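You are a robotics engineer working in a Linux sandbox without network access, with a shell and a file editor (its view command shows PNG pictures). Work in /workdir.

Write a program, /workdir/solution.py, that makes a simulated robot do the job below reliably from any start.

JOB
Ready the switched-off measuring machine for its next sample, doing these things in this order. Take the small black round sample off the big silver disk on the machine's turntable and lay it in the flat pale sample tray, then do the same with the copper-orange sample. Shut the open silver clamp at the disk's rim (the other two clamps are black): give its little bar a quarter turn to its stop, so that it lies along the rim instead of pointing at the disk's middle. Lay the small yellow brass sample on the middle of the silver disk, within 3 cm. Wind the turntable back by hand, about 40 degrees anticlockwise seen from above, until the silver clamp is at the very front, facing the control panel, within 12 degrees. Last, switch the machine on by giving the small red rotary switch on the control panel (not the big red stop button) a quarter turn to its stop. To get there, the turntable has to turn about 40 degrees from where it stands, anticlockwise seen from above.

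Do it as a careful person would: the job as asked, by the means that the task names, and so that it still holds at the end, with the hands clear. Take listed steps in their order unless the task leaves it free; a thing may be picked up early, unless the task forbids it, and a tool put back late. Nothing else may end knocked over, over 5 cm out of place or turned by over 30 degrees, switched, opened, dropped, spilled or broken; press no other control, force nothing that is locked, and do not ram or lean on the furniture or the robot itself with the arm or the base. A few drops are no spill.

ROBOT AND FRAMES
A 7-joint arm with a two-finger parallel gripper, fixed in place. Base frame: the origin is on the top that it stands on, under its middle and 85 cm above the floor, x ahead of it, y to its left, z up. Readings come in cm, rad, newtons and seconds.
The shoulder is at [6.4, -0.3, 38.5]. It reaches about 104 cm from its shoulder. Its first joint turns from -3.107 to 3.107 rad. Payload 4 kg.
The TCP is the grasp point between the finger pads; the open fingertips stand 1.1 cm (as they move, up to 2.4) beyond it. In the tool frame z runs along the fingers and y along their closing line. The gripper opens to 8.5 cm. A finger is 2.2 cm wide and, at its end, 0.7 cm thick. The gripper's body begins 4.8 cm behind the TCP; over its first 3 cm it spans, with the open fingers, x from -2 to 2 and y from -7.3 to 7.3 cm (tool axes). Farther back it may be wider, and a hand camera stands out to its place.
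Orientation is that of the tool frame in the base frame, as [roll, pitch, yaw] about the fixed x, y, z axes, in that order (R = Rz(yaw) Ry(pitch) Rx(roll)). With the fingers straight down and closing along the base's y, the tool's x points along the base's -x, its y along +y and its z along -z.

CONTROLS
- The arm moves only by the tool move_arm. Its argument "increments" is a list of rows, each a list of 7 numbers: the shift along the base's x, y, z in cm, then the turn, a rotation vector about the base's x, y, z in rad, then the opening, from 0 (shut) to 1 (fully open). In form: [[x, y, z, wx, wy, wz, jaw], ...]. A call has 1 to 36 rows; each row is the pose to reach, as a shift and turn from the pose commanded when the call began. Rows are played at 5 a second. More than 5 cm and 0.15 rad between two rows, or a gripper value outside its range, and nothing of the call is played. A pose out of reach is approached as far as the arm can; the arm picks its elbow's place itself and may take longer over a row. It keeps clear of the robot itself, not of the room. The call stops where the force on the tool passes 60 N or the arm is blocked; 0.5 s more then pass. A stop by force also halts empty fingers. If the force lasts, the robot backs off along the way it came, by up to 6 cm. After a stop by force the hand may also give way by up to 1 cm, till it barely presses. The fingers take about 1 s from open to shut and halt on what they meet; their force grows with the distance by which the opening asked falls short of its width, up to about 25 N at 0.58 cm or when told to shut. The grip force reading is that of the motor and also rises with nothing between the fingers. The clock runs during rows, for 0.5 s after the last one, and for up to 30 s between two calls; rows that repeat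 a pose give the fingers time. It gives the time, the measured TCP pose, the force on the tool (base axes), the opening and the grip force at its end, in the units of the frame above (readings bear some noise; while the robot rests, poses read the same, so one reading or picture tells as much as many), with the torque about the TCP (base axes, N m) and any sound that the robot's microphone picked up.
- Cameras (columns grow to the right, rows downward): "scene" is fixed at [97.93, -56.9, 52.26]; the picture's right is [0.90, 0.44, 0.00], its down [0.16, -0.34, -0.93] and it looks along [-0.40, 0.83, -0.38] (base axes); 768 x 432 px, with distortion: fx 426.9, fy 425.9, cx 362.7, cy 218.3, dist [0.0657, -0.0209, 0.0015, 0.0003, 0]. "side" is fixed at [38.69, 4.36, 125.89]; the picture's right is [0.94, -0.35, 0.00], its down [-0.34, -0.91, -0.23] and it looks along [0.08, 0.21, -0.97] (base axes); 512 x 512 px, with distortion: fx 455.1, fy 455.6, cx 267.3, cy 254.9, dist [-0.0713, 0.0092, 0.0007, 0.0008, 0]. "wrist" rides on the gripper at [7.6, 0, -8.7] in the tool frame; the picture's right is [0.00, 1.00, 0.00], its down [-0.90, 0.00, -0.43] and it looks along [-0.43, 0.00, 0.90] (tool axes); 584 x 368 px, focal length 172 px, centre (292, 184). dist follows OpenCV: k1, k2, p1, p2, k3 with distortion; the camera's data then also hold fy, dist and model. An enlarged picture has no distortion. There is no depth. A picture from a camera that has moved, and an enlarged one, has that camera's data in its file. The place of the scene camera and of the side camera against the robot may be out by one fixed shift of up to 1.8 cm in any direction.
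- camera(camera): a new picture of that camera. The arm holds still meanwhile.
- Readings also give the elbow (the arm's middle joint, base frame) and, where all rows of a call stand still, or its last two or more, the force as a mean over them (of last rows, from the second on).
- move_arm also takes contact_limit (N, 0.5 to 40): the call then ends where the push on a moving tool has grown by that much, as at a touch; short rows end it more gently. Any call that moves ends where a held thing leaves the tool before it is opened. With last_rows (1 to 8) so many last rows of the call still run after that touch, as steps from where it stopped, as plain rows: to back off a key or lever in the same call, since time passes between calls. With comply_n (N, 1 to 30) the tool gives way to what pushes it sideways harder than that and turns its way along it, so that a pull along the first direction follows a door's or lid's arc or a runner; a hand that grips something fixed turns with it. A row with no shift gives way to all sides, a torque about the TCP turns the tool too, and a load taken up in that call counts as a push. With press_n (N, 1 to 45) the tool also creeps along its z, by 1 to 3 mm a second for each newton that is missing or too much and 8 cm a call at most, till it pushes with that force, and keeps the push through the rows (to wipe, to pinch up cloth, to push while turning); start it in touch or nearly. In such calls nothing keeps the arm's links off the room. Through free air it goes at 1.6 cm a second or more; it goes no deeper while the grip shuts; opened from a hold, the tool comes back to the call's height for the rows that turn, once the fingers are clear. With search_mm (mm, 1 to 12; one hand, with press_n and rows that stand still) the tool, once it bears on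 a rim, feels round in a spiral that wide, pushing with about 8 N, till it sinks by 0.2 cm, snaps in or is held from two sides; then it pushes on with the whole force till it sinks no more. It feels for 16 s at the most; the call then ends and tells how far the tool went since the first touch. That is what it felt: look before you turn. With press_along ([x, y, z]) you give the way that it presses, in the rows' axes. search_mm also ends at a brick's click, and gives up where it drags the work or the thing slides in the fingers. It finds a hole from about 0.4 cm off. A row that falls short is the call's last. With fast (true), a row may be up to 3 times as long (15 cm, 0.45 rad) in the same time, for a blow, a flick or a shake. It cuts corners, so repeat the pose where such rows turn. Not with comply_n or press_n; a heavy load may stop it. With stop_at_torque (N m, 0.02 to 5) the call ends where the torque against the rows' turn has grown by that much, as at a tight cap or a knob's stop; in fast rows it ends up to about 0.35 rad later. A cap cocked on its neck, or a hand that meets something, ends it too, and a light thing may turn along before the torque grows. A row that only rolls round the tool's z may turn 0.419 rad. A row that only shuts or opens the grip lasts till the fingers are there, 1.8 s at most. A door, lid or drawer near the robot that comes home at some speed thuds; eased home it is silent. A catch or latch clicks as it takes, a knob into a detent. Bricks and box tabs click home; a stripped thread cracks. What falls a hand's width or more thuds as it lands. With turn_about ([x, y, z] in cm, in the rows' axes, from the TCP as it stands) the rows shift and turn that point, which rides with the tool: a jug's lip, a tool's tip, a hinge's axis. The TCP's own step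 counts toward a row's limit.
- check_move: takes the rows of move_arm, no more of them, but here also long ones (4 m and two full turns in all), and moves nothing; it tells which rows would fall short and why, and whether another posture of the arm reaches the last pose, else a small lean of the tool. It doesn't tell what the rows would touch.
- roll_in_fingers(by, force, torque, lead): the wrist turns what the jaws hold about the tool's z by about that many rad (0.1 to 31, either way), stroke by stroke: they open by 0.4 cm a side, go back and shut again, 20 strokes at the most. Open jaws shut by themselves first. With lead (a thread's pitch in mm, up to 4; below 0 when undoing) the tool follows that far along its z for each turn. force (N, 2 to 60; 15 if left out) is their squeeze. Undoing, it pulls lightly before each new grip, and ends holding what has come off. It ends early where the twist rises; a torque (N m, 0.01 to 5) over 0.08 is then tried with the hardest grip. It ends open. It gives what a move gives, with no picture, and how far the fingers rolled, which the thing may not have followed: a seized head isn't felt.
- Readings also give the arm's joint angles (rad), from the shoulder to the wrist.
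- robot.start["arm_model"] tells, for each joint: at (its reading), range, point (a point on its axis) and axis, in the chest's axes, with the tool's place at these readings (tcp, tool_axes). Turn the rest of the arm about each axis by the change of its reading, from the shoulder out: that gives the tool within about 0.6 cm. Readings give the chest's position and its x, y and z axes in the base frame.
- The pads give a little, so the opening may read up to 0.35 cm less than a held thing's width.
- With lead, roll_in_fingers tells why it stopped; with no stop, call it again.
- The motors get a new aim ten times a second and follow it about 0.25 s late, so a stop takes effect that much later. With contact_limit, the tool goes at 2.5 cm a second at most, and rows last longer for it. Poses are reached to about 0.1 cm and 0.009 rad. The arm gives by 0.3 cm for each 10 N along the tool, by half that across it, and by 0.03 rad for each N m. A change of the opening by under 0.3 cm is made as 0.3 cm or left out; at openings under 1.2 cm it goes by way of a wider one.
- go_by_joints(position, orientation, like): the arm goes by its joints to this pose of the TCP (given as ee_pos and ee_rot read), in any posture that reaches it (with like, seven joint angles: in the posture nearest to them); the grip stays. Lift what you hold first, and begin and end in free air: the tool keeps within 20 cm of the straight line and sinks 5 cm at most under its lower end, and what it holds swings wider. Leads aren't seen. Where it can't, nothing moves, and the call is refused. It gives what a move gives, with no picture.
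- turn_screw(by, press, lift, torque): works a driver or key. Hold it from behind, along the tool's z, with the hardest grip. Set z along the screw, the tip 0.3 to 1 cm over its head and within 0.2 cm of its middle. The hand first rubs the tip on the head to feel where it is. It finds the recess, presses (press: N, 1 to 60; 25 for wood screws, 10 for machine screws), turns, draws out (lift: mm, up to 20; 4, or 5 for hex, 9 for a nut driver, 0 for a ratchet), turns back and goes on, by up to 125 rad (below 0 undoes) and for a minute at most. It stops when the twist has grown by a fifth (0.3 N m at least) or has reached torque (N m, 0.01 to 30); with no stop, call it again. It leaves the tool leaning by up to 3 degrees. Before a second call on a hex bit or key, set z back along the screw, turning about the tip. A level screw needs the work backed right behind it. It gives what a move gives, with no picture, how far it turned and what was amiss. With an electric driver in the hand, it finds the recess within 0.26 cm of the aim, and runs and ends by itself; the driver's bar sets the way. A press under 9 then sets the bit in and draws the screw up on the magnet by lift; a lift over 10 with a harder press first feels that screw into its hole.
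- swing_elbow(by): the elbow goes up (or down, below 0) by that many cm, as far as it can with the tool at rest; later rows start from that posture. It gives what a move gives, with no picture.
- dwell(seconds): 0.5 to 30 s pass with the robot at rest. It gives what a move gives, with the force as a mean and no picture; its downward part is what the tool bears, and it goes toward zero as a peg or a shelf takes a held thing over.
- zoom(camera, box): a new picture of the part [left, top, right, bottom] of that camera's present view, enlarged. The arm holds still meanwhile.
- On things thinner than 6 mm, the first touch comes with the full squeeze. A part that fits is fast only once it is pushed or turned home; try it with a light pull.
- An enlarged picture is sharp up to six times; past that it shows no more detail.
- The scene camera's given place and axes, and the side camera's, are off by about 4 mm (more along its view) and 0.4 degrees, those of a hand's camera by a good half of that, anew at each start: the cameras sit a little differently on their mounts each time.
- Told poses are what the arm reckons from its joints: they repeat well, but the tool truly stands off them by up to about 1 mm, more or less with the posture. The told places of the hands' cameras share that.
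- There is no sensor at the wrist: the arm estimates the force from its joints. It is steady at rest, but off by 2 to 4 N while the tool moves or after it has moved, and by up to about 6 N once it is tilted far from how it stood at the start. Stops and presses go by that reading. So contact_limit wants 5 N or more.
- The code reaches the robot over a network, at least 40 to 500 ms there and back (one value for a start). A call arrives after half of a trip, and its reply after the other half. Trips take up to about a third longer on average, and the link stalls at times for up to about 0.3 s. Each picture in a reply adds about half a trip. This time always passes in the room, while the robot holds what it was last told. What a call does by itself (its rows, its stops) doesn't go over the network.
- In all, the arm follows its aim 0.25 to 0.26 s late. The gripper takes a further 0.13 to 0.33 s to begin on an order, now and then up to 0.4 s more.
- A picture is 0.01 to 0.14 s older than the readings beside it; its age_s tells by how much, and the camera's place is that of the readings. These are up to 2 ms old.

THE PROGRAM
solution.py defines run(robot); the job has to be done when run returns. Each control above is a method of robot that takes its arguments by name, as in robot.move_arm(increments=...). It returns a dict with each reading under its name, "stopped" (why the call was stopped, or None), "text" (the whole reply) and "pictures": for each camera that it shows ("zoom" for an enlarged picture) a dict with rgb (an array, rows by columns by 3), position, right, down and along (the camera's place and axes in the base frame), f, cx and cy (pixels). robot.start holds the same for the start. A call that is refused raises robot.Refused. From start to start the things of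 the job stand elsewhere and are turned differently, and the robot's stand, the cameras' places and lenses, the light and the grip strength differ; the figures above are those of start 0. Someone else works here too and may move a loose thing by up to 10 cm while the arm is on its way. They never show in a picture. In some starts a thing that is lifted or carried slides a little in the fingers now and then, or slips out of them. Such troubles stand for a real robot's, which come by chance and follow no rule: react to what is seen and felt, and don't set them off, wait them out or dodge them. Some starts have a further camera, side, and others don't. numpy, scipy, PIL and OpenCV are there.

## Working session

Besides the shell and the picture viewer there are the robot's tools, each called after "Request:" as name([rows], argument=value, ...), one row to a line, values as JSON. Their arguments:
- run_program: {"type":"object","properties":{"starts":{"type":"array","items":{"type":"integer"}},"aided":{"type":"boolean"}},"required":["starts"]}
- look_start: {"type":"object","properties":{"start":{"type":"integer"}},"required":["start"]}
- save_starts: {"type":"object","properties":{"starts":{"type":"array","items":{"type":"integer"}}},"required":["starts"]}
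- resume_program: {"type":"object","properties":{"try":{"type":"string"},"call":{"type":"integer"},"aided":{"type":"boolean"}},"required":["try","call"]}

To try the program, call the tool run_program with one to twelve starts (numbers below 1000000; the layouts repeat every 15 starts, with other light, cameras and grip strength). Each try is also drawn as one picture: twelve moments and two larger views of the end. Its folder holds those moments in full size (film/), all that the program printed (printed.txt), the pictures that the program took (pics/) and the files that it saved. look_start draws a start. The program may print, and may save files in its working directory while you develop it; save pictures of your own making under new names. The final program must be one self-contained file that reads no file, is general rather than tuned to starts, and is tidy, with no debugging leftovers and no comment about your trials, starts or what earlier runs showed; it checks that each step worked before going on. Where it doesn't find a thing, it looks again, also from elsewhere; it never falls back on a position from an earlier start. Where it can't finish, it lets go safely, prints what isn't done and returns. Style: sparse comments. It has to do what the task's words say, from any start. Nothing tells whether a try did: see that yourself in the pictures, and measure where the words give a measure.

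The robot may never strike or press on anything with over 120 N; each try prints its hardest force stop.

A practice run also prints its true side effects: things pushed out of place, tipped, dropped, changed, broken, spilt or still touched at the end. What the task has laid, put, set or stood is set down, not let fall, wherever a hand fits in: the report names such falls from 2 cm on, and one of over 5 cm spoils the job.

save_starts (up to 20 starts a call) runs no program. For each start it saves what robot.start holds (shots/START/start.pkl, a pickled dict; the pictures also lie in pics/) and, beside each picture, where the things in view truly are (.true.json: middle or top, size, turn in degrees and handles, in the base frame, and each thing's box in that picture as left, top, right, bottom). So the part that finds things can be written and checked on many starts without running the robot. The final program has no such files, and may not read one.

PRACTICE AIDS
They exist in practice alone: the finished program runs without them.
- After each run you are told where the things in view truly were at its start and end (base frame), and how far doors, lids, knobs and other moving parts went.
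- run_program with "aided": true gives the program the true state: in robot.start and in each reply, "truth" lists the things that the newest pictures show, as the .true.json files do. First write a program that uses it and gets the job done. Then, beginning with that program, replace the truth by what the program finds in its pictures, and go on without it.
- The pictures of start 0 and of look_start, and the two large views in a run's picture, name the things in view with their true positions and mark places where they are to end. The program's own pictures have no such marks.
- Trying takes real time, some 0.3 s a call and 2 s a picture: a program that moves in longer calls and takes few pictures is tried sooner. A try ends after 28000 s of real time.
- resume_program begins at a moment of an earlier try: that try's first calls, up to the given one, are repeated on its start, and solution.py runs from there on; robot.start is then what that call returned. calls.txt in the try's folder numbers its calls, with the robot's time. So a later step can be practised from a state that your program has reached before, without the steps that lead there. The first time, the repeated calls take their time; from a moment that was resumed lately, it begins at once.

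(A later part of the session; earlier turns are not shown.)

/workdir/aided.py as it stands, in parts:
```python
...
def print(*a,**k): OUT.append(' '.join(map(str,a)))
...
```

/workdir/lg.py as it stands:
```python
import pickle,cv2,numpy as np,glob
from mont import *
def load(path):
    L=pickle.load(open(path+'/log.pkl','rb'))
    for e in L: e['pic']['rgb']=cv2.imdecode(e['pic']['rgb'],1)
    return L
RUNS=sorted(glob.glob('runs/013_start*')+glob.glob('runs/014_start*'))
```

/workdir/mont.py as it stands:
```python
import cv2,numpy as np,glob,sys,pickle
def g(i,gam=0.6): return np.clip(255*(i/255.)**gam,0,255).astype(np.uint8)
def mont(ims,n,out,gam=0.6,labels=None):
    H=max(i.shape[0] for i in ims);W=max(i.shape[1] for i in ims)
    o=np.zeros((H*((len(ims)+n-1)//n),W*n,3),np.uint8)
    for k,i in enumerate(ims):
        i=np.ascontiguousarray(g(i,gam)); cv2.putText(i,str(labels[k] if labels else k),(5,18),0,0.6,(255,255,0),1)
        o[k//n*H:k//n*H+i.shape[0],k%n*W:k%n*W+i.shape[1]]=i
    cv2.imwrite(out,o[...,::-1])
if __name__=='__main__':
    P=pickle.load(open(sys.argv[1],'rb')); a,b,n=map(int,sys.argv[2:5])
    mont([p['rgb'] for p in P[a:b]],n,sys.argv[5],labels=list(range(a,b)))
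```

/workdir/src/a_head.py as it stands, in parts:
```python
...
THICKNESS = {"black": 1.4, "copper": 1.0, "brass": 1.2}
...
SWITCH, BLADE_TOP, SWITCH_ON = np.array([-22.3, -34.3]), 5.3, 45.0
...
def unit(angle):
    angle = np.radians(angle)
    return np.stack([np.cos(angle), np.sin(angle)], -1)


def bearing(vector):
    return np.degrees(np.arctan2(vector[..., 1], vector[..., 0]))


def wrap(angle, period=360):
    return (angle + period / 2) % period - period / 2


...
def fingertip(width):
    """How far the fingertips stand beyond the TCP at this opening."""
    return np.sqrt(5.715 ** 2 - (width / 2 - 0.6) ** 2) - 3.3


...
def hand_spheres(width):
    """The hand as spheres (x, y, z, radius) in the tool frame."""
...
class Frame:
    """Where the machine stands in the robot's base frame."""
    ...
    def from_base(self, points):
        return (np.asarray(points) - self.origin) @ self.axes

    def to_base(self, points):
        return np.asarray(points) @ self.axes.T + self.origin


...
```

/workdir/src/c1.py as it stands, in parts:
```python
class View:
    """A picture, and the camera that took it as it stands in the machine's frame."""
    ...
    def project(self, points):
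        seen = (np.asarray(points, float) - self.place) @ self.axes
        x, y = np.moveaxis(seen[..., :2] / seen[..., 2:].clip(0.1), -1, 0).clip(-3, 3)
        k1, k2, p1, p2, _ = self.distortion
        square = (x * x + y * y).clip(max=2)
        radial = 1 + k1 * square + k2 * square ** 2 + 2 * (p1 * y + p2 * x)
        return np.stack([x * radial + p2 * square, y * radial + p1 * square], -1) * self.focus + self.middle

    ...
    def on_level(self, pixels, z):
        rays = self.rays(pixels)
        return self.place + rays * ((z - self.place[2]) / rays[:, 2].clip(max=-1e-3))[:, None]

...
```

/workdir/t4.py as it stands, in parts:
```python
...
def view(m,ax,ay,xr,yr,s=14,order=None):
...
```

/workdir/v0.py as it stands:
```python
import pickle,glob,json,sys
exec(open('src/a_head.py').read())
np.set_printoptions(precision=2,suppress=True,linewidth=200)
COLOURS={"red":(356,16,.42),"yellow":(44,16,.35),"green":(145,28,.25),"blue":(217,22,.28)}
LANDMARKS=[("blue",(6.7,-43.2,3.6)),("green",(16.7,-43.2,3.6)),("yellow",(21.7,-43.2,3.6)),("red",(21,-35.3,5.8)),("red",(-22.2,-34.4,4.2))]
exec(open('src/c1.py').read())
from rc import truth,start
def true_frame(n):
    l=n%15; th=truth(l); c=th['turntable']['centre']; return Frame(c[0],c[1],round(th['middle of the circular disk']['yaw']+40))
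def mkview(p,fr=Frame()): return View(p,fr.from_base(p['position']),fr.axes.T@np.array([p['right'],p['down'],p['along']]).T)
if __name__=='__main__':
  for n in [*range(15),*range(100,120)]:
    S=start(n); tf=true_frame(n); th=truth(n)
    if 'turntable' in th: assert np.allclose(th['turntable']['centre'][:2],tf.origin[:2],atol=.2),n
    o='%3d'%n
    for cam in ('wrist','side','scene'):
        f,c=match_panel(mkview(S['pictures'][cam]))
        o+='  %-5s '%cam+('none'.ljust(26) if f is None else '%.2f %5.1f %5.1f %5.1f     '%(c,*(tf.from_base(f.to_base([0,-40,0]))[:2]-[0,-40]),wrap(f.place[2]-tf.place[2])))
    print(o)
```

```bash
cd /workdir && cat > src/c2.py <<'E'


def circle(radius):
    """An outline is two rows of complex numbers: its points and their normals."""
    normals = np.exp(2j * np.pi * np.arange(90) / 90)
    return np.array([radius * normals, normals])


def rectangle(half_x, half_y, step):
    sides = []
    for normal, across, length in ((1, half_x, half_y), (1j, half_y, half_x)):
        points = normal * (across + 1j * np.arange(step / 2 - length, length, step))
        sides.append([points, np.full(len(points), normal)])
    return np.hstack([*sides, *np.negative(sides[0])[None], *np.negative(sides[1])[None]])


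class Plan:
    """One level as some views show it, drawn from above; what lies at other heights averages out."""

    def __init__(self, views, middle, half, z, scale):
        self.z, self.scale = z, scale
        steps = np.arange(-round(half * scale), round(half * scale) + 1) / scale
        self.xy = np.dstack(np.meshgrid(steps, steps)) + middle[:2]
        layers = [self.layer(view) for view in views]
        rgb, edges, seen = (sum(layer) for layer in zip(*layers))
        self.seen = seen.clip(max=1)
        self.rgb, self.edges = rgb / seen.clip(1)[..., None], edges / seen.clip(1)

    def layer(self, view):
        """Colours, edges (as doubled angles, of length 1 where distinct) and what isn't hidden."""
        pixels = view.project(np.dstack([self.xy, np.full(self.xy.shape[:2], self.z)])).astype(np.float32)
        seen = cv2.remap(view.clear, pixels, None, cv2.INTER_NEAREST, borderValue=0).astype(np.float32)
        shrink = np.median(np.abs(np.gradient(pixels[..., 0])).sum(0)[seen > 0]) if seen.any() else 1
        rgb = cv2.GaussianBlur(view.rgb, (0, 0), max(0.5, 0.4 * shrink))
        rgb = cv2.remap(rgb, pixels, None, cv2.INTER_LINEAR, borderMode=cv2.BORDER_REPLICATE)
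        soft = cv2.GaussianBlur(np.sqrt(rgb), (0, 0), 0.7)
        edges = ((cv2.Scharr(soft, -1, 1, 0) + 1j * cv2.Scharr(soft, -1, 0, 1)) ** 2).sum(2)
        strength = np.abs(edges)
        grain = np.median(strength[seen > 0]) if seen.any() else 0
        edges /= ndimage.maximum_filter(strength, 3) + GRAIN * grain + 0.1
        return rgb * seen[..., None], edges * seen, seen

    def scores(self, outline, turn=0.0, blur=0.7):
        """How well the outline, turned so, lies on edges at every place: 1 at best."""
        points, normals = outline * np.exp(1j * np.radians(turn))
        size = int(np.abs(points).max() * self.scale + 3 * blur + 2)
        cells = tuple(np.rint(size + self.scale * part).astype(int) for part in (points.imag, points.real))

        def total(image, weights):
            kernel = np.zeros((2 * size + 1, 2 * size + 1), np.float32)
            np.add.at(kernel, cells, weights / len(points))
            return cv2.filter2D(image.astype(np.float32), -1, cv2.GaussianBlur(kernel, (0, 0), blur),
                                borderType=cv2.BORDER_CONSTANT)

        fit = total(self.edges.real, (normals ** 2).real) + total(self.edges.imag, (normals ** 2).imag)
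        return fit / total(self.seen, 1).clip(0.7)

    def at(self, image, points):
        cells = (points - complex(*self.xy[0, 0])) * self.scale
        return ndimage.map_coordinates(image, [cells.imag, cells.real], order=1)

    def score(self, outline, place):
        points, normals = outline * np.exp(1j * np.radians(place[2]))
        points = points + complex(*place[:2])
        fit = (self.at(self.edges, points) / normals ** 2).real.mean()
        return fit / max(self.at(self.seen, points).mean(), 0.7)

    def refine(self, outline, place):
        """The best (x, y, turn) near this one, and its score."""
        steps = np.array([1, 1, 57 / np.abs(outline[0]).max()]) / self.scale
        simplex = place + np.vstack([np.zeros(3), np.diag(steps)])
        best = minimize(lambda trial: -self.score(outline, trial), place, method="Nelder-Mead",
                        options={"initial_simplex": simplex, "xatol": 0.01, "fatol": 1e-3})
        return best.x, -best.fun

    def rounds(self, radius, least):
        """Round tops of this radius as (score, xy), the most distinct first."""
        outline = circle(radius)
        scores = self.scores(outline)
        peaks = (scores == ndimage.maximum_filter(scores, int(radius * self.scale))) & (scores > 0.6 * least)
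        found = [self.refine(outline, [*xy, 0]) for xy in self.xy[peaks]]
        return sorted(((score, place[:2]) for place, score in found if score > least), key=lambda item: -item[0])

    def colour(self, xy, inner, outer):
        distance = np.linalg.norm(self.xy - xy, axis=2)
        inside = (distance >= inner) & (distance < outer) & (self.seen > 0)
        return np.median(self.rgb[inside], axis=0) if inside.any() else np.zeros(3, np.float32)
E
cat > v1.py <<'E'
from v0 import *
from scipy.optimize import minimize
from lg import load,RUNS
GRAIN=5
exec(open('src/c2.py').read())
NAMES={'black':'graphite sample','copper':'copper sample','brass':'brass sample','alumina':'alumina sample','steel':'steel sample'}
TH=dict(THICKNESS,alumina=1.2,steel=1.0)
def hide(view,tcp,axes,width,loaded):
    sp=hand_spheres(width); sp=sp[sp[:,2]>-9]
    if loaded: sp=np.vstack([sp,[-1.1,0,fingertip(4)-.3,2.3]])
    off=tcp+sp[:,:3]@axes.T-view.place; d=np.linalg.norm(off,axis=1)
    h,w=view.clear.shape
    rays=view.rays(np.dstack(np.meshgrid(np.arange(1.5,w,4),np.arange(1.5,h,4)))); rays/=np.linalg.norm(rays,axis=1,keepdims=True)
    clear=(rays@off.T<np.sqrt(d**2-(sp[:,3]+.45)**2)).all(1).reshape(h//4,w//4)
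    view.clear=cv2.resize(clear.astype(np.uint8),(w,h),interpolation=cv2.INTER_NEAREST)
def eview(e,fr=None):
    fr=fr or Frame(*e['frame']); v=mkview(e['pic'],fr); s=e['state']
    hide(v,fr.from_base(s['ee_pos']),fr.axes.T@Rotation.from_euler('xyz',s['ee_rot']).as_matrix(),s['grip_width'],e['opening']==0)
    return v
def hsv(c): return cv2.cvtColor(np.float32([[c]]),cv2.COLOR_RGB2HSV)[0,0]
if __name__=='__main__':
    from mont import mont
    L=load('runs/014_start16'); ims=[]
    for i in (0,9,11,16,19,26):
        v=eview(L[i]); im=L[i]['pic']['rgb'].copy(); im[v.clear==0,0]+=60; ims.append(im)
    for i,mid,half,z in ((7,(0,0),18,16.2),(4,(44,-55),18,1.45),(18,16.15*unit(-132.5),6,15.5)):
        p=Plan([eview(L[i])],np.array(mid),half,z,180/half)
        a=np.dstack([np.angle(p.edges,deg=True)%360,np.ones_like(p.seen),np.abs(p.edges)]).astype('f4')
        ims.append((cv2.cvtColor(a,cv2.COLOR_HSV2RGB)*255).astype('u1')[::-1])
    mont(ims,3,'pics/m1.png',gam=1)
E
python3 v1.py
```

```text
(no output)
```

View /workdir/pics/m1.png

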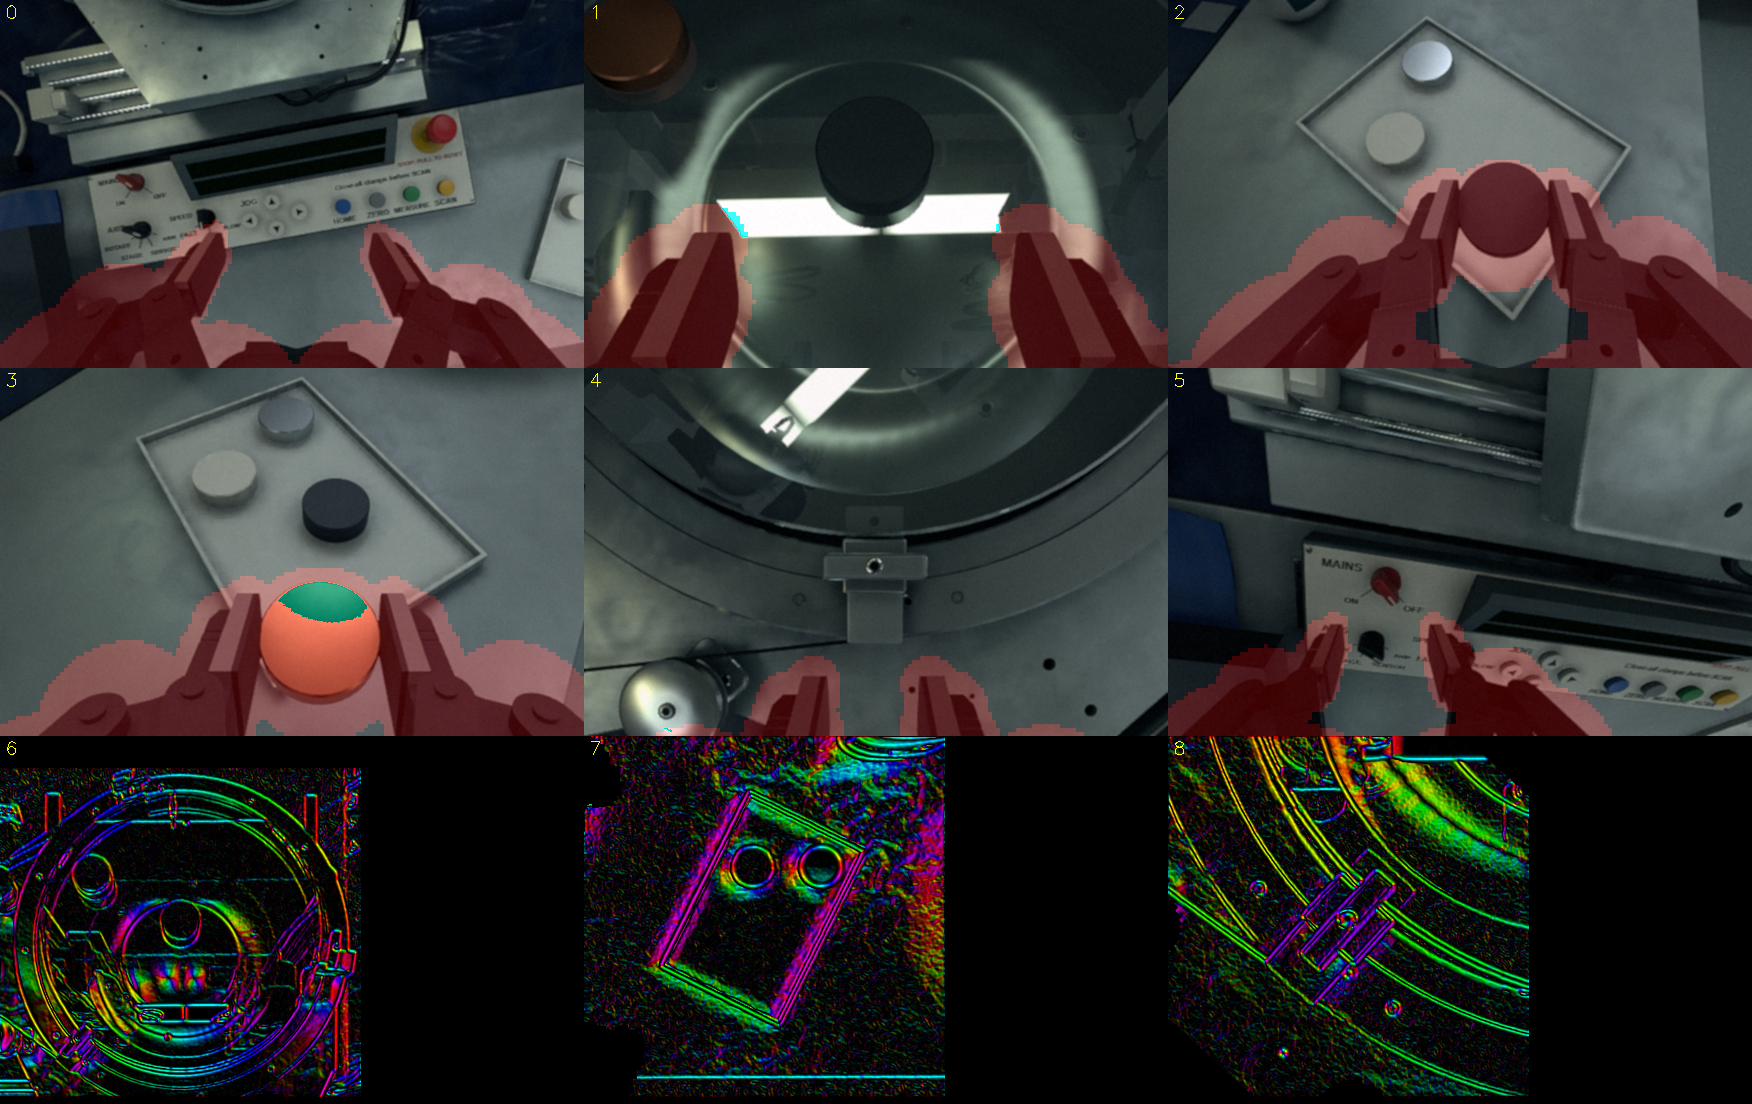

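```bash
cd /workdir && cat > v2.py <<'E'
from v1 import *
from mont import mont
L=load('runs/014_start16'); ims=[]
for i in (0,1,2):
    v=eview(L[i])
    for x in (6.7,11.7,16.7,21.7):
        p=Plan([v],np.array([x,-43.2]),2.2,3.8,20)
        r=[(round(rad,2),p.rounds(rad,.1)[0]) for rad in np.arange(.8,1.3,.04)]
        b=max(r,key=lambda a:a[1][0]); print(i,x,b[0],'%.2f'%b[1][0],b[1][1]-[x,-43.2])
    p=Plan([v],np.array([0,-39]),31,3.0,28); im=p.rgb[::-1][28*20:-28*20].clip(0,255).astype('u1').copy()
    for x in range(-30,31,5): im[::4,int((x+31)*28)]=(255,255,0); cv2.putText(im,str(x),(int((x+31)*28),12),0,.4,(255,255,0))
    for y in range(-48,-29,2): im[int((-28-y)*28),::4]=(255,255,0); cv2.putText(im,str(y),(0,int((-28-y)*28)),0,.4,(255,255,0))
    ims.append(im)
mont(ims[:2],1,'pics/m1.png',gam=.7)
E
python3 v2.py
```

```text
0 6.7 1.08 0.86 [-0.   -0.14]
0 11.7 1.16 0.77 [-0.06 -0.1 ]
0 16.7 1.16 0.81 [-0.12 -0.09]
0 21.7 1.2 0.69 [-0.2  -0.04]
1 6.7 1.12 0.73 [ 0.   -0.21]
1 11.7 1.12 0.65 [-0.05 -0.16]
1 16.7 1.12 0.69 [-0.08 -0.16]
1 21.7 1.12 0.80 [-0.1  -0.12]
2 6.7 1.16 0.79 [ 0.09 -0.06]
2 11.7 1.16 0.79 [ 0.01 -0.03]
2 16.7 1.12 0.86 [-0.03 -0.  ]
2 21.7 1.12 0.81 [-0.05  0.03]
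```

View /workdir/pics/m1.png

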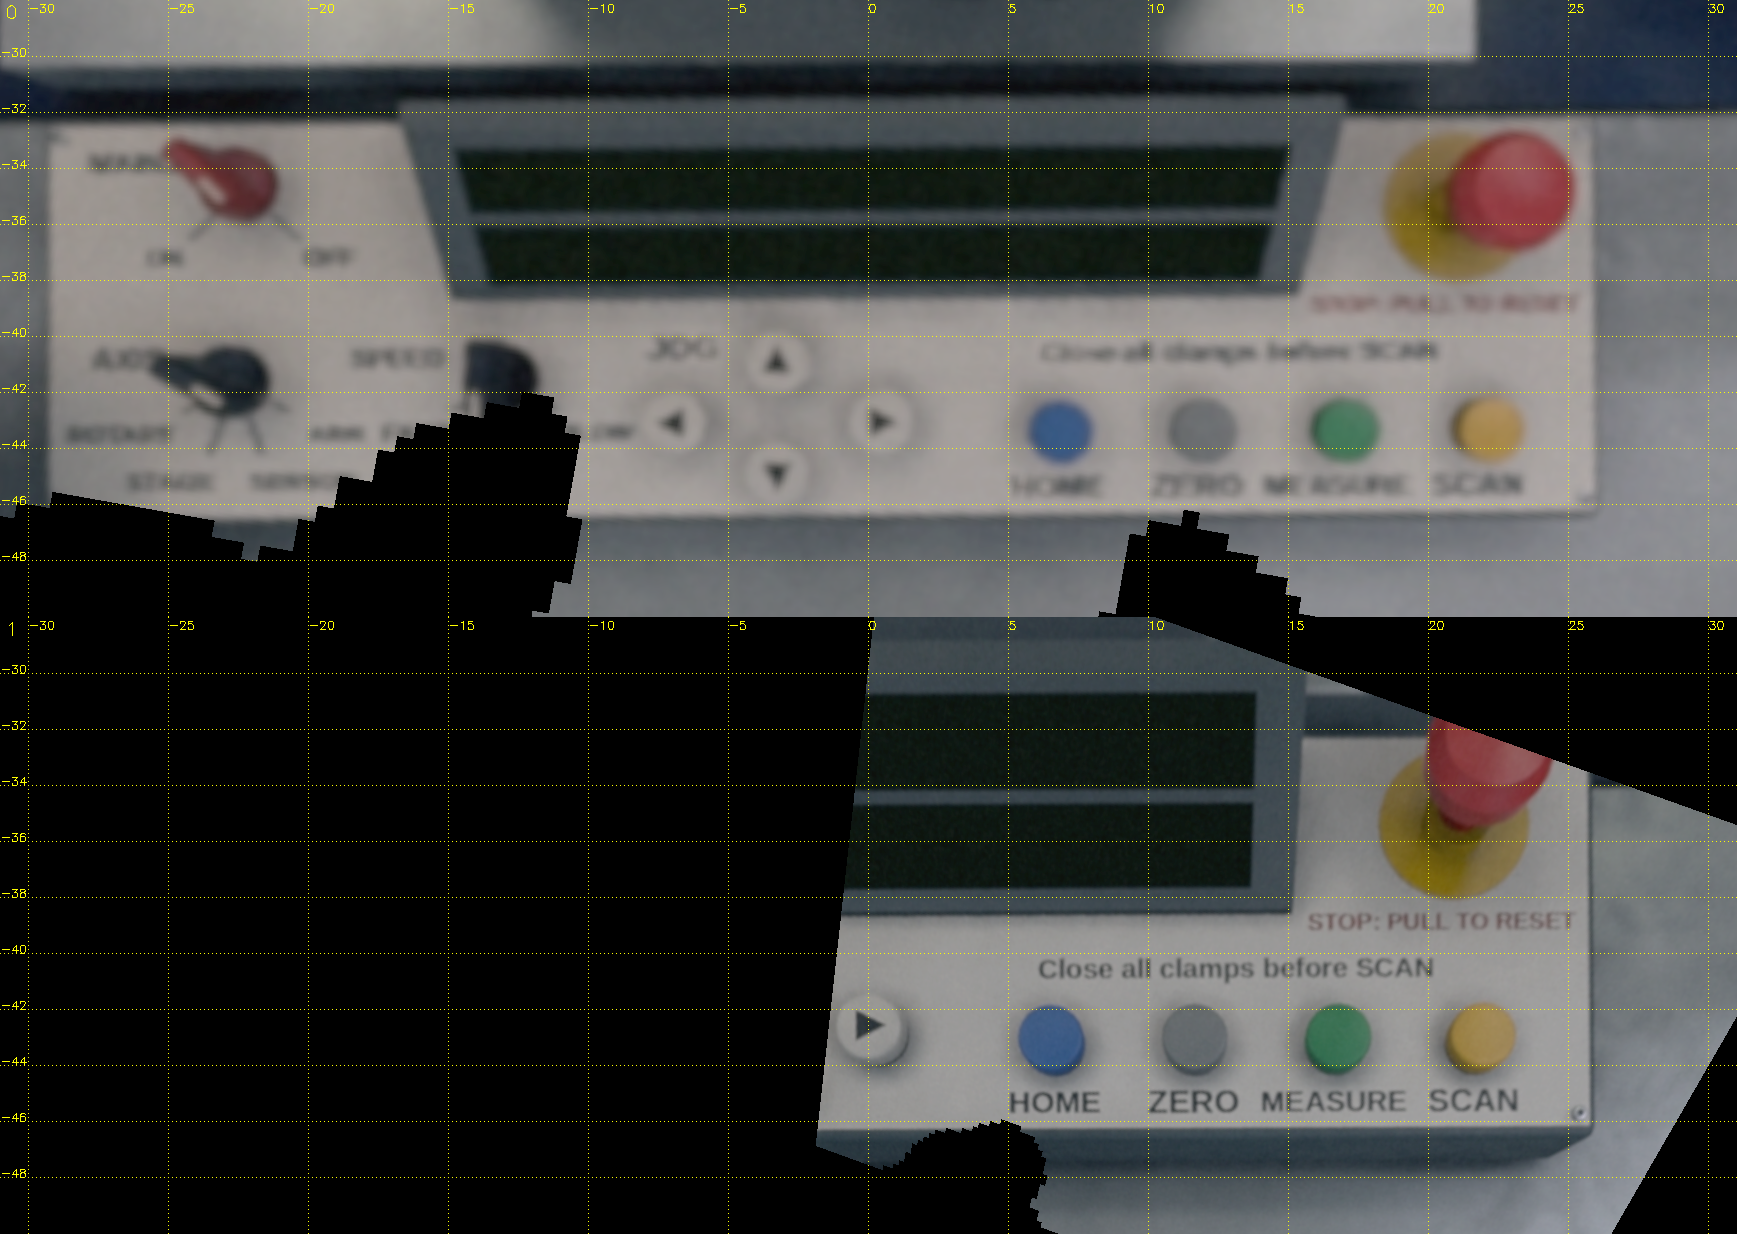

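```bash
cd /workdir && cat > v3.py <<'E'
from v1 import *
def corner(sx,sy,length=3.0):
    t=np.arange(.3,length,.1); o=np.ones(len(t))
    return np.hstack([[-sx*t,1j*o],[-1j*sy*t,o]])
MARKS=[(circle(1.13),(x,-43.2,3.8)) for x in (6.7,11.7,16.7,21.7)]+[(circle(2.7),(21,-35.3,3.0))]
MARKS+=[(corner(sx,sy),(-1.7+27.5*sx,-39.3+7*sy,3.0)) for sx in(-1,1) for sy in(-1,1)]
def measure(v):
    out=[]
    for k,(o,m) in enumerate(MARKS):
        p=Plan([v],np.array(m),4.2,m[2],14); sc=p.scores(o)*(np.linalg.norm(p.xy-m[:2],axis=2)<.9)
        xy=p.xy.reshape(-1,2)[sc.argmax()]
        r=minimize(lambda t:-p.score(o,[*t,0]),xy,method='Nelder-Mead',options={'initial_simplex':xy+np.array([[0,0],[.06,0],[0,.06]]),'xatol':.005})
        if -r.fun>.4: out.append((k,v.project([*r.x,m[2]]),-r.fun,r.x-m[:2]))
    return out
def corrected(v,c):
    w=View.__new__(View); w.__dict__.update(v.__dict__); w.place=v.place+v.axes@c[:3]; w.axes=v.axes@Rotation.from_rotvec(c[3:],degrees=True).as_matrix(); return w
if __name__=='__main__':
    data=[]
    for r in RUNS:
        L=load(r); obs=[]
        for e in L[:3]+[e for e in L if e['tag'] in('bench0','display')][:2]:
            v=eview(e); m=measure(v); v.rgb=None; obs+=[(v,k,px) for k,px,_,_ in m]
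            if r==RUNS[2]: print(e['tag'],[(k,round(s,2),d.round(2).tolist()) for k,_,s,d in m])
        data.append(obs)
    M0=np.array([m for _,m in MARKS])
    def res(x):
        M=M0+x[:27].reshape(9,3); o=[x[:27]/.5]
        for obs,c in zip(data,x[27:].reshape(-1,6)):
            o+=[((corrected(v,c).on_level(px,M[k,2])[0]-M[k])[:2])/.03 for v,k,px in obs]+[c/[.2,.2,.3,.2,.2,.2]]
        return np.concatenate(o)
    s=least_squares(res,np.zeros(27+6*len(data)),loss='soft_l1')
    print(M0+s.x[:27].reshape(9,3)); print(s.x[27:].reshape(-1,6)); print(np.percentile(np.abs(s.fun),[50,90,99])*.03)
    pickle.dump(dict(zip(RUNS,s.x[27:].reshape(-1,6))),open('tmp/he.pkl','wb'))
E
time python3 v3.py
```

```text
panel0 [(0, np.float64(0.82), [-0.01, -0.14]), (1, np.float64(0.72), [-0.08, -0.1]), (2, np.float64(0.78), [-0.14, -0.08]), (3, np.float64(0.65), [0.04, -0.07]), (4, np.float64(0.42), [0.11, -0.05]), (5, np.float64(0.68), [-0.07, 0.44]), (6, np.float64(0.85), [0.0, -0.07]), (7, np.float64(0.9), [0.14, 0.07]), (8, np.float64(0.87), [0.0, 0.21])]
panel1 [(0, np.float64(0.71), [-0.0, -0.2]), (1, np.float64(0.55), [-0.06, -0.16]), (2, np.float64(0.62), [-0.1, -0.18]), (3, np.float64(0.76), [-0.11, -0.12]), (4, np.float64(0.56), [-0.08, -0.05]), (7, np.float64(0.97), [-0.07, 0.14]), (8, np.float64(0.49), [-0.14, -0.63])]
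panel2 [(0, np.float64(0.81), [0.09, -0.05]), (1, np.float64(0.7), [0.01, -0.03]), (2, np.float64(0.82), [-0.03, -0.01]), (3, np.float64(0.84), [-0.06, 0.03]), (4, np.float64(0.56), [-0.01, 0.08]), (7, np.float64(0.71), [-0.6, 0.21])]
bench0 [(0, np.float64(0.87), [-0.03, -0.15]), (1, np.float64(0.69), [-0.08, -0.14]), (2, np.float64(0.81), [-0.12, -0.11]), (3, np.float64(0.7), [-0.13, -0.08]), (4, np.float64(0.52), [-0.05, 0.12]), (7, np.float64(0.89), [-0.07, 0.14]), (8, np.float64(0.81), [-0.07, 0.21])]
display [(0, np.float64(0.62), [0.32, -0.03]), (1, np.float64(0.44), [0.39, 0.02]), (2, np.float64(0.54), [0.4, -0.01]), (3, np.float64(0.65), [0.52, 0.02]), (6, np.float64(0.96), [0.0, 0.0]), (7, np.float64(0.69), [0.93, 0.07])]
[[  6.63 -43.21   3.71]
 [ 11.62 -43.19   3.71]
 [ 16.61 -43.19   3.71]
 [ 21.67 -43.17   3.7 ]
 [ 20.96 -35.22   3.08]
 [-20.21 -44.38  12.22]
 [-29.3  -32.14   3.15]
 [ 25.77 -46.1    3.  ]
 [ 25.96 -31.92   2.72]]
[[-0.23 -0.01 -0.04  0.13 -0.1  -0.14]
 [-0.03  0.18 -0.27 -0.03 -0.05 -0.02]
 [ 0.08  0.05  0.03  0.29 -0.29  0.07]
 [-0.31  0.08  0.1   0.21  0.22 -0.32]
 [-0.28  0.01  0.15 -0.12  0.21  0.13]
 [-0.    0.1  -0.    0.24  0.07  0.07]
 [ 0.17  0.19 -0.09  0.53  0.2   0.28]
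 [-0.05 -0.03  0.16 -0.03 -0.22 -0.03]
 [-0.25 -0.08 -0.62  0.19  0.13 -0.34]
 [-0.24  0.    0.54 -0.24  0.08  0.21]
 [ 0.02  0.02 -0.3  -0.18 -0.29  0.08]
 [ 0.11  0.   -0.01  0.21 -0.2   0.02]
 [-0.12 -0.08 -0.14 -0.08  0.01  0.3 ]
 [ 0.26  0.17  0.14  0.18 -0.17  0.07]]
[0.04 0.14 0.74]
real	0m45.033s
user	0m54.441s
sys	0m0.108s
```

```bash
cd /workdir && cat > v4.py <<'E'
from v3 import *
import v3
MARKS[:]=[(circle(1.13),(x,-43.2,3.7)) for x in (6.65,11.65,16.65,21.65)]+[(circle(2.7),(20.95,-35.25,3.05)),(corner(-1,1),(-29.3,-32.2,3.0))]
if __name__=='__main__':
    data=[]
    for r in RUNS:
        L=load(r); obs=[]
        for i,e in enumerate(L[:3]+[e for e in L if e['tag'] in('bench0','display')][:2]):
            v=eview(e); m=measure(v); v.rgb=None; obs+=[(v,k,px,i) for k,px,_,_ in m if i<4 or k==5]
        data.append(obs)
    pickle.dump(data,open('tmp/obs.pkl','wb'))
    M0=np.array([m for _,m in MARKS]); n=3*len(M0)
    def res(x):
        M=M0+x[:n].reshape(-1,3); o=[x[:n]/.3]
        for obs,c in zip(data,x[n:].reshape(-1,6)):
            o+=[((corrected(v,c).on_level(px,M[k,2])[0]-M[k])[:2])/.04 for v,k,px,_ in obs]+[c/[.17,.17,.3,.2,.2,.2]]
        return np.concatenate(o)
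    s=least_squares(res,np.zeros(n+6*len(data)),loss='soft_l1')
    M=M0+s.x[:n].reshape(-1,3); C=s.x[n:].reshape(-1,6)
    print(M); print(C); print(np.percentile(np.abs(s.fun),[50,90,99])*.04)
    R={}
    for obs,c in zip(data,C):
        for v,k,px,i in obs: R.setdefault((i,k),[]).append((corrected(v,c).on_level(px,M[k,2])[0]-M[k])[:2])
    for k in sorted(R): print(k,len(R[k]),np.mean(R[k],0),np.std(R[k],0))
    pickle.dump(dict(zip(RUNS,C)),open('tmp/he.pkl','wb'))
E
time python3 v4.py
```

```text
[[  6.62 -43.22   3.66]
 [ 11.62 -43.2    3.65]
 [ 16.63 -43.2    3.62]
 [ 21.65 -43.2    3.75]
 [ 20.95 -35.27   3.12]
 [-29.29 -32.16   3.17]]
[[-0.22 -0.01 -0.07  0.1  -0.1  -0.04]
 [ 0.03  0.28 -0.2   0.1  -0.17  0.09]
 [ 0.06 -0.03  0.    0.05 -0.21 -0.05]
 [-0.26  0.07  0.07  0.13  0.18 -0.41]
 [-0.17  0.04  0.15 -0.12  0.04  0.  ]
 [-0.    0.09 -0.04  0.13  0.11  0.18]
 [ 0.16  0.19 -0.17  0.34  0.26  0.46]
 [-0.09  0.08  0.15  0.13 -0.12  0.06]
 [-0.25 -0.1  -0.64  0.14  0.14 -0.29]
 [-0.06  0.15  0.61  0.06 -0.16  0.02]
 [ 0.02  0.09 -0.31 -0.15 -0.29  0.09]
 [ 0.17  0.06 -0.    0.28 -0.26  0.02]
 [-0.14 -0.05 -0.14 -0.04  0.1   0.37]
 [ 0.22  0.13  0.06  0.02 -0.08  0.17]]
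[0.04 0.11 0.23]
(0, 0) 14 [0. 0.] [0.04 0.05]
(0, 1) 14 [-0.   -0.01] [0.06 0.03]
(0, 2) 14 [-0.01 -0.  ] [0.06 0.02]
(0, 3) 14 [0.02 0.01] [0.02 0.01]
(0, 4) 14 [ 0.02 -0.01] [0.07 0.03]
(0, 5) 14 [ 0.03 -0.  ] [0.1  0.22]
(1, 0) 14 [-0.02  0.02] [0.08 0.08]
(1, 1) 14 [0.01 0.04] [0.07 0.06]
(1, 2) 14 [0.04 0.03] [0.06 0.05]
(1, 3) 14 [ 0.01 -0.01] [0.04 0.03]
(1, 4) 14 [-0.02 -0.04] [0.05 0.08]
(2, 0) 14 [0.02 0.  ] [0.11 0.06]
(2, 1) 14 [0.01 0.  ] [0.11 0.05]
(2, 2) 14 [0.01 0.  ] [0.1  0.05]
(2, 3) 14 [-0.01  0.01] [0.09 0.05]
(2, 4) 14 [0.01 0.  ] [0.08 0.04]
(3, 0) 14 [ 0.01 -0.01] [0.06 0.05]
(3, 1) 14 [ 0.01 -0.01] [0.05 0.07]
(3, 2) 14 [-0.02 -0.01] [0.05 0.04]
(3, 3) 14 [-0.04 -0.01] [0.06 0.07]
(3, 4) 14 [-0.    0.05] [0.02 0.04]
(4, 5) 13 [ 0.01 -0.01] [0.11 0.12]
real	0m12.887s
user	0m18.520s
sys	0m0.072s
```

```bash
cd /workdir && cat > v5.py <<'E'
from v4 import *
MARKS[:]=[(circle(1.13),(x,-43.2,3.7)) for x in (6.63,11.63,16.63,21.63)]+[(circle(2.7),(20.95,-35.27,3.1)),(corner(-1,1),(-29.3,-32.2,3.1))]
M=np.array([m for _,m in MARKS])
data=pickle.load(open('tmp/obs.pkl','rb')); he=pickle.load(open('tmp/he.pkl','rb')); out={}
for r,obs in zip(RUNS,data):
    for use in ((0,1,2),(0,1,2,3)):
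        def res(x):
            f=Frame(*x[:3]); return np.concatenate([(f.from_base(corrected(v,x[3:]).on_level(px,M[k,2])[0])-M[k])[:2]/.08 for v,k,px,i in obs if i in use]+[x[3:]/[.17,.17,.3,.2,.2,.2]])
        s=least_squares(res,np.zeros(9),loss='soft_l1')
        print(r[-7:],s.x[:3],Frame(*s.x[:3]).to_base([-22.3,-34.3,0])[:2]-SWITCH,s.x[3:],s.x[3:]-he[r])
        out[r]=s.x
pickle.dump(out,open('tmp/cal.pkl','wb'))
E
time python3 v5.py
```

```text
_start0 [ 0.03 -0.09 -0.02] [ 0.02 -0.08] [-0.16 -0.03 -0.   -0.02 -0.08  0.07] [ 0.06 -0.02  0.06 -0.12  0.02  0.11]
_start0 [ 0.02 -0.1  -0.04] [-0.   -0.09] [-0.15  0.01 -0.01  0.01 -0.14  0.09] [ 0.07  0.02  0.06 -0.08 -0.04  0.12]
start13 [ 0.13 -0.03 -0.19] [0.02 0.04] [ 0.05  0.22 -0.16 -0.12 -0.15  0.18] [ 0.02 -0.06  0.05 -0.22  0.02  0.09]
start13 [ 0.17 -0.01 -0.28] [0.01 0.09] [ 0.05  0.27 -0.14 -0.01 -0.19  0.28] [ 0.02 -0.01  0.06 -0.11 -0.02  0.19]
start16 [ 0.1  -0.09  0.02] [ 0.11 -0.09] [ 0.13 -0.04 -0.03  0.02 -0.15  0.07] [ 0.07 -0.01 -0.04 -0.03  0.07  0.12]
start16 [ 0.12 -0.08 -0.01] [ 0.11 -0.07] [ 0.12 -0.02 -0.02  0.07 -0.15  0.13] [ 0.06  0.   -0.03  0.01  0.06  0.18]
start17 [ 0.11 -0.19 -0.02] [ 0.1  -0.18] [-0.09  0.1   0.1   0.04  0.14 -0.15] [ 0.17  0.03  0.03 -0.1  -0.04  0.26]
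start17 [ 0.12 -0.19 -0.07] [ 0.08 -0.16] [-0.08  0.14  0.11  0.13  0.07 -0.08] [ 0.18  0.07  0.04 -0.01 -0.1   0.33]
start18 [ 0.01 -0.14  0.21] [ 0.13 -0.22] [-0.06  0.08  0.08 -0.02  0.05  0.11] [ 0.11  0.04 -0.07  0.1   0.01  0.1 ]
start18 [ 0.03 -0.12  0.18] [ 0.14 -0.19] [-0.07  0.07  0.09  0.01  0.08  0.16] [ 0.09  0.04 -0.06  0.13  0.04  0.16]
start19 [-0.1   0.06 -0.07] [-0.14  0.09] [-0.05  0.05  0.06 -0.07  0.04 -0.06] [-0.04 -0.04  0.1  -0.2  -0.07 -0.24]
start19 [-0.09  0.07 -0.11] [-0.16  0.11] [-0.05  0.09  0.06  0.01 -0.    0.  ] [-0.05  0.    0.11 -0.11 -0.11 -0.18]
start20 [-0.2   0.18  0.02] [-0.19  0.17] [ 0.01  0.01 -0.11 -0.01  0.21 -0.03] [-0.15 -0.19  0.06 -0.35 -0.05 -0.49]
start20 [-0.16  0.22 -0.04] [-0.18  0.23] [-0.02  0.02 -0.1   0.08  0.24  0.05] [-0.18 -0.17  0.08 -0.26 -0.02 -0.41]
start21 [ 0.03  0.04 -0.18] [-0.08  0.11] [-0.12  0.06  0.24  0.03 -0.14  0.07] [-0.03 -0.02  0.09 -0.1  -0.02  0.01]
start21 [-0.01  0.01 -0.13] [-0.09  0.06] [-0.11  0.05  0.23 -0.04 -0.17  0.04] [-0.02 -0.03  0.08 -0.17 -0.05 -0.02]
start22 [-0.   -0.23  0.04] [ 0.03 -0.25] [-0.05 -0.06 -0.58 -0.01 -0.03 -0.05] [ 0.21  0.04  0.06 -0.15 -0.16  0.23]
start22 [ 0.02 -0.21 -0.  ] [ 0.02 -0.21] [-0.06 -0.03 -0.57  0.06 -0.04  0.  ] [ 0.2   0.06  0.07 -0.08 -0.18  0.29]
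start23 [ 0.09  0.23 -0.12] [0.02 0.27] [-0.23  0.05  0.58  0.09 -0.06 -0.09] [-0.17 -0.11 -0.04  0.03  0.1  -0.11]
start23 [ 0.05  0.21 -0.03] [0.03 0.22] [-0.22 -0.01  0.57 -0.03 -0.02 -0.15] [-0.17 -0.16 -0.04 -0.09  0.14 -0.18]
start24 [0.16 0.07 0.09] [0.21 0.04] [ 0.    0.01 -0.46 -0.07 -0.13  0.04] [-0.02 -0.08 -0.15  0.08  0.16 -0.05]
start24 [0.15 0.07 0.06] [0.19 0.05] [ 0.01  0.04 -0.45 -0.02 -0.18  0.09] [-0.02 -0.05 -0.14  0.13  0.11 -0.  ]
start25 [ 0.14  0.11 -0.18] [0.04 0.17] [ 0.06 -0.09 -0.01  0.03 -0.09 -0.03] [-0.11 -0.15 -0.01 -0.25  0.17 -0.05]
start25 [ 0.15  0.12 -0.22] [0.02 0.2 ] [ 0.05 -0.04  0.    0.13 -0.13  0.05] [-0.12 -0.1   0.   -0.16  0.13  0.03]
start26 [ 0.08 -0.04 -0.21] [-0.04  0.05] [-0.07 -0.01 -0.05 -0.12 -0.02  0.44] [ 0.07  0.04  0.09 -0.08 -0.12  0.06]
start26 [ 0.11 -0.03 -0.24] [-0.04  0.07] [-0.08 -0.02 -0.05 -0.11 -0.    0.5 ] [ 0.06  0.03  0.1  -0.07 -0.1   0.13]
start27 [-0.17  0.04  0.18] [-0.06 -0.04] [ 0.14  0.09  0.09 -0.01  0.01 -0.04] [-0.09 -0.03  0.03 -0.03  0.08 -0.22]
start27 [-0.19  0.02  0.19] [-0.08 -0.05] [ 0.14  0.11  0.09 -0.01 -0.03 -0.03] [-0.08 -0.02  0.03 -0.03  0.04 -0.21]
real	0m1.272s
user	0m1.429s
sys	0m0.044s
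```

```bash
cd /workdir && cat > v6.py <<'E'
from v4 import *
import os
cal=pickle.load(open('tmp/cal.pkl','rb'))
def cview(r,e):
    x=cal[r]; f0=Frame(*e['frame']); f=Frame(*f0.to_base([*x[:2],0])[:2],f0.place[2]+x[2]); v=corrected(mkview(e['pic'],f),x[3:]); s=e['state']
    hide(v,f.from_base(s['ee_pos']),f.axes.T@Rotation.from_euler('xyz',s['ee_rot']).as_matrix(),s['grip_width'],e['opening']==0); return v
def tpos(e,n): return Frame(*e['frame']).from_base(e['truth'][n]['centre'])
if __name__=='__main__':
    rows=[]; false=[]
    for r in RUNS:
        L=load(r)
        for i,e in enumerate(L):
            if e['cam']!='wrist' or not e['tag'].startswith(('disk','find','near','tray','bench')): continue
            v=cview(r,e); ondisk=v.place[1]>-30
            true={k:tpos(e,n) for k,n in NAMES.items() if n in e['truth']}
            mid=np.zeros(3) if ondisk else v.on_level([292,184],0)[0]
            for k,t in true.items():
                if (t[2]>14)!=ondisk or (not ondisk and t[2]>2) or t[2]>15.7: continue
                z=t[2]+TH[k]/2; p=Plan([v],t,4.5,z,12)
                vis=p.at(p.seen,circle(2)[0]+complex(*t[:2])).mean()
                if vis<.9: continue
                f=[a for a in p.rounds(1.97,.15) if np.linalg.norm(a[1]-t[:2])<1.5]
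                s,xy=f[0] if f else (0,t[:2]+9)
                c=p.colour(xy,0,1.5); ring=p.colour(xy,3,4.4)
                rows.append((k,ondisk,e['tag'].split()[0],r[-7:],i,s,np.linalg.norm(xy-t[:2]),*hsv(c),c.mean()/max(1,ring.mean())))
            if e['tag'].startswith(('disk','find','bench')):
                p=Plan([v],mid,16 if ondisk else 25,16.1 if ondisk else 1.3,10)
                for s,xy in p.rounds(1.97,.25):
                    if min(np.linalg.norm(t[:2]-xy) for t in true.values())>2.5 and (not ondisk or np.linalg.norm(xy)<14):
                        c=p.colour(xy,0,1.5); ring=p.colour(xy,3,4.4); false.append((s,r[-7:],i,e['tag'],xy,hsv(c),c.mean()/max(1,ring.mean())))
    pickle.dump(rows,open('tmp/rows.pkl','wb'))
    import collections
    G=collections.defaultdict(list)
    for a in rows: G[a[:3]].append(a[5:])
    for k in sorted(G):
        a=np.array(G[k]); a[:,2]=wrap(a[:,2]); print('%-28s %3d'%(' '.join(map(str,k)),len(a)),'score %.2f %.2f err %.2f %.2f | hue %4.0f %4.0f sat %.2f %.2f val %3.0f %3.0f rel %.2f %.2f'%(a[:,0].min(),np.median(a[:,0]),np.median(a[:,1]),a[:,1].max(),*[f(a[:,j]) for j in (2,3,4,5) for f in (np.min,np.max)]))
    for a in sorted(false,key=lambda a:-a[0])[:25]: print('%.2f'%a[0],*a[1:-1],'%.2f'%a[-1])
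    print(len(false))
E
time python3 v6.py
```

```text
alumina False bench1          13 score 0.68 0.79 err 0.10 0.21 | hue   22   30 sat 0.11 0.14 val 109 177 rel 1.11 1.21
alumina False find            25 score 0.62 0.79 err 0.12 0.25 | hue   24   32 sat 0.10 0.13 val 112 182 rel 1.10 1.27
alumina False tray            28 score 0.70 0.78 err 0.11 0.24 | hue   22   31 sat 0.09 0.13 val 114 174 rel 1.10 1.21
alumina False traycheck       21 score 0.65 0.76 err 0.12 0.22 | hue   23   34 sat 0.09 0.13 val 107 178 rel 1.11 1.23
black False find              27 score 0.65 0.74 err 0.08 0.21 | hue -147 -123 sat 0.09 0.22 val  29  71 rel 0.30 0.41
black False near               1 score 0.76 0.76 err 0.05 0.05 | hue -145 -145 sat 0.19 0.19 val  38  38 rel 0.43 0.43
black False tray              14 score 0.67 0.72 err 0.12 0.26 | hue -147 -135 sat 0.13 0.20 val  33  59 rel 0.31 0.37
black False traycheck          8 score 0.69 0.72 err 0.08 0.28 | hue -147 -136 sat 0.13 0.21 val  42  67 rel 0.35 0.40
black True disk0              14 score 0.47 0.52 err 0.13 0.33 | hue -158 -149 sat 0.21 0.35 val  21  32 rel 0.53 0.79
black True disk1              14 score 0.47 0.57 err 0.15 0.34 | hue -155 -148 sat 0.25 0.36 val  19  30 rel 0.52 0.77
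black True disk2              14 score 0.49 0.59 err 0.12 0.33 | hue -158 -148 sat 0.24 0.36 val  21  31 rel 0.54 0.79
black True find               14 score 0.47 0.54 err 0.13 0.33 | hue -156 -148 sat 0.22 0.36 val  21  33 rel 0.53 0.79
black True near               14 score 0.46 0.53 err 0.12 0.27 | hue -155 -145 sat 0.14 0.31 val  21  35 rel 0.42 0.67
brass False bench0            11 score 0.69 0.80 err 0.08 0.14 | hue   36   42 sat 0.58 0.61 val  71 211 rel 0.63 1.63
brass False bench1             4 score 0.77 0.80 err 0.08 0.13 | hue   37   42 sat 0.58 0.60 val  83 150 rel 0.69 1.18
brass False find              16 score 0.76 0.81 err 0.06 0.19 | hue   37   41 sat 0.56 0.61 val  82 187 rel 0.67 1.43
brass False near              14 score 0.76 0.82 err 0.06 0.19 | hue   38   42 sat 0.58 0.60 val  76 155 rel 0.76 1.16
brass False tray               5 score 0.70 0.80 err 0.10 0.12 | hue   38   49 sat 0.40 0.59 val  96 240 rel 0.81 1.65
brass True find               13 score 0.64 0.68 err 0.22 0.31 | hue   35   45 sat 0.60 0.68 val  33 165 rel 0.81 2.33
copper False find             14 score 0.65 0.74 err 0.09 0.25 | hue   15   32 sat 0.23 0.58 val  97 279 rel 0.80 1.69
copper False near              1 score 0.81 0.81 err 0.09 0.09 | hue   15   15 sat 0.55 0.55 val 202 202 rel 1.60 1.60
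copper True disk0             14 score 0.45 0.62 err 0.18 0.39 | hue   16   19 sat 0.52 0.63 val  18 174 rel 0.33 1.82
copper True disk1             12 score 0.61 0.65 err 0.17 0.41 | hue   17   19 sat 0.52 0.63 val  20 193 rel 0.37 1.95
copper True disk2             14 score 0.46 0.62 err 0.18 0.43 | hue   16   20 sat 0.52 0.61 val  22 143 rel 0.36 1.52
copper True find              29 score 0.45 0.62 err 0.19 0.39 | hue   16   21 sat 0.51 0.64 val  18 178 rel 0.31 1.82
copper True near              14 score 0.54 0.64 err 0.16 0.31 | hue   15   19 sat 0.56 0.65 val  21 221 rel 0.35 2.85
steel False bench1            10 score 0.34 0.67 err 0.12 0.20 | hue -118   41 sat 0.01 0.13 val  73 282 rel 0.61 2.20
steel False find              21 score 0.38 0.56 err 0.08 0.34 | hue -132    2 sat 0.02 0.10 val  65 266 rel 0.64 2.21
steel False tray              28 score 0.37 0.58 err 0.10 0.32 | hue -133    4 sat 0.02 0.14 val  71 282 rel 0.70 2.23
steel False traycheck         18 score 0.38 0.62 err 0.10 0.48 | hue -145  174 sat 0.03 0.07 val  71 226 rel 0.79 2.00
0.90 start13 4 bench1 [ 58.94 -50.97] [324.06   0.06 231.95] 2.05
0.89 start25 3 bench0 [ 36.56 -46.45] [338.84   0.08 203.81] 2.00
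0.89 start19 4 bench1 [ 56.39 -50.69] [308.57   0.07 202.13] 1.99
0.88 start24 4 bench1 [ 55.87 -47.81] [330.11   0.08 269.62] 2.20
0.79 start22 3 bench0 [ 31.63 -62.14] [ 25.52   0.11 167.55] 1.16
0.77 start21 4 bench1 [ 56.91 -57.62] [ 22.03   0.13 165.46] 1.19
0.76 start17 3 bench0 [ 37.54 -46.27] [ 23.     0.14 134.26] 1.15
0.75 start18 3 bench0 [ 37.02 -35.5 ] [ 28.61   0.12 128.44] 1.16
0.67 _start0 3 bench0 [ 39.44 -54.79] [ 22.11   0.13 154.4 ] 1.17
0.67 start26 3 bench0 [ 36.73 -56.84] [343.08   0.06 120.  ] 0.96
0.61 start26 3 bench0 [ 42.66 -52.87] [ 24.1    0.13 164.55] 1.16
0.58 _start0 3 bench0 [ 33.27 -58.39] [315.23   0.05  96.06] 0.81
0.58 start23 3 bench0 [ 22.53 -31.79] [359.83   0.7  102.52] 0.88
0.58 start16 3 bench0 [ 22.5  -31.84] [359.84   0.68 112.65] 0.86
0.57 start23 3 bench0 [ 41.68 -49.21] [ 24.29   0.13 157.58] 1.16
0.56 start21 3 bench0 [ 22.48 -31.85] [359.52   0.69 111.6 ] 0.90
0.55 start13 3 bench0 [ 22.5  -31.97] [358.99   0.7  101.34] 0.84
0.54 start24 3 bench0 [ 22.34 -31.94] [  0.06   0.67 106.42] 0.87
0.54 start22 3 bench0 [ 22.38 -31.96] [359.78   0.68 105.06] 0.86
0.53 start26 3 bench0 [ 16.81 -42.29] [139.3    0.52  77.95] 0.47
0.53 start16 3 bench0 [ 41.46 -50.42] [ 32.56   0.12 119.52] 0.84
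0.53 start22 3 bench0 [ 26.39 -66.67] [243.42   0.05 123.76] 0.92
0.53 start19 3 bench0 [ 22.47 -31.89] [ 1.03  0.71 99.23] 0.86
0.52 start26 3 bench0 [  6.17 -42.37] [220.07   0.62  95.08] 0.53
0.52 start17 3 bench0 [ 22.49 -31.92] [359.18   0.71  93.72] 0.87
579
real	0m47.479s
user	1m9.921s
sys	0m0.320s
```

```bash
cd /workdir && cat > v7.py <<'E'
from v6 import *
from mont import mont
ims=[];lab=[]
for r in RUNS:
    L=load(r); E=[e for e in L if e['tag']=='clamp']
    for e in [E[j] for j in (0,1,3) if j<len(E)]:
        v=cview(r,e); t=tpos(e,'front disk clamp'); b=bearing(t)
        f=Frame(*t[:2],b+90); v.place=f.from_base(v.place); v.axes=f.axes.T@v.axes
        p=Plan([v],np.array([0,-.6]),3.4,15.5,30); ims.append(p.rgb[::-1].clip(0,255).astype('u1')); lab.append(r[-2:])
mont(ims,9,'pics/m1.png',gam=.75,labels=lab)
ims=[]
for r in RUNS:
    L=load(r); E=[e for e in L if e['tag']=='switch']
    for e in E[:2]:
        v=cview(r,e); p=Plan([v],SWITCH,3.4,5.27,30); im=p.rgb[::-1].clip(0,255).astype('u1').copy(); im[102,::3]=255; im[::3,102]=255; ims.append(im)
mont(ims,9,'pics/m2.png',gam=.75)
E
python3 v7.py
```

```text
(no output)
```

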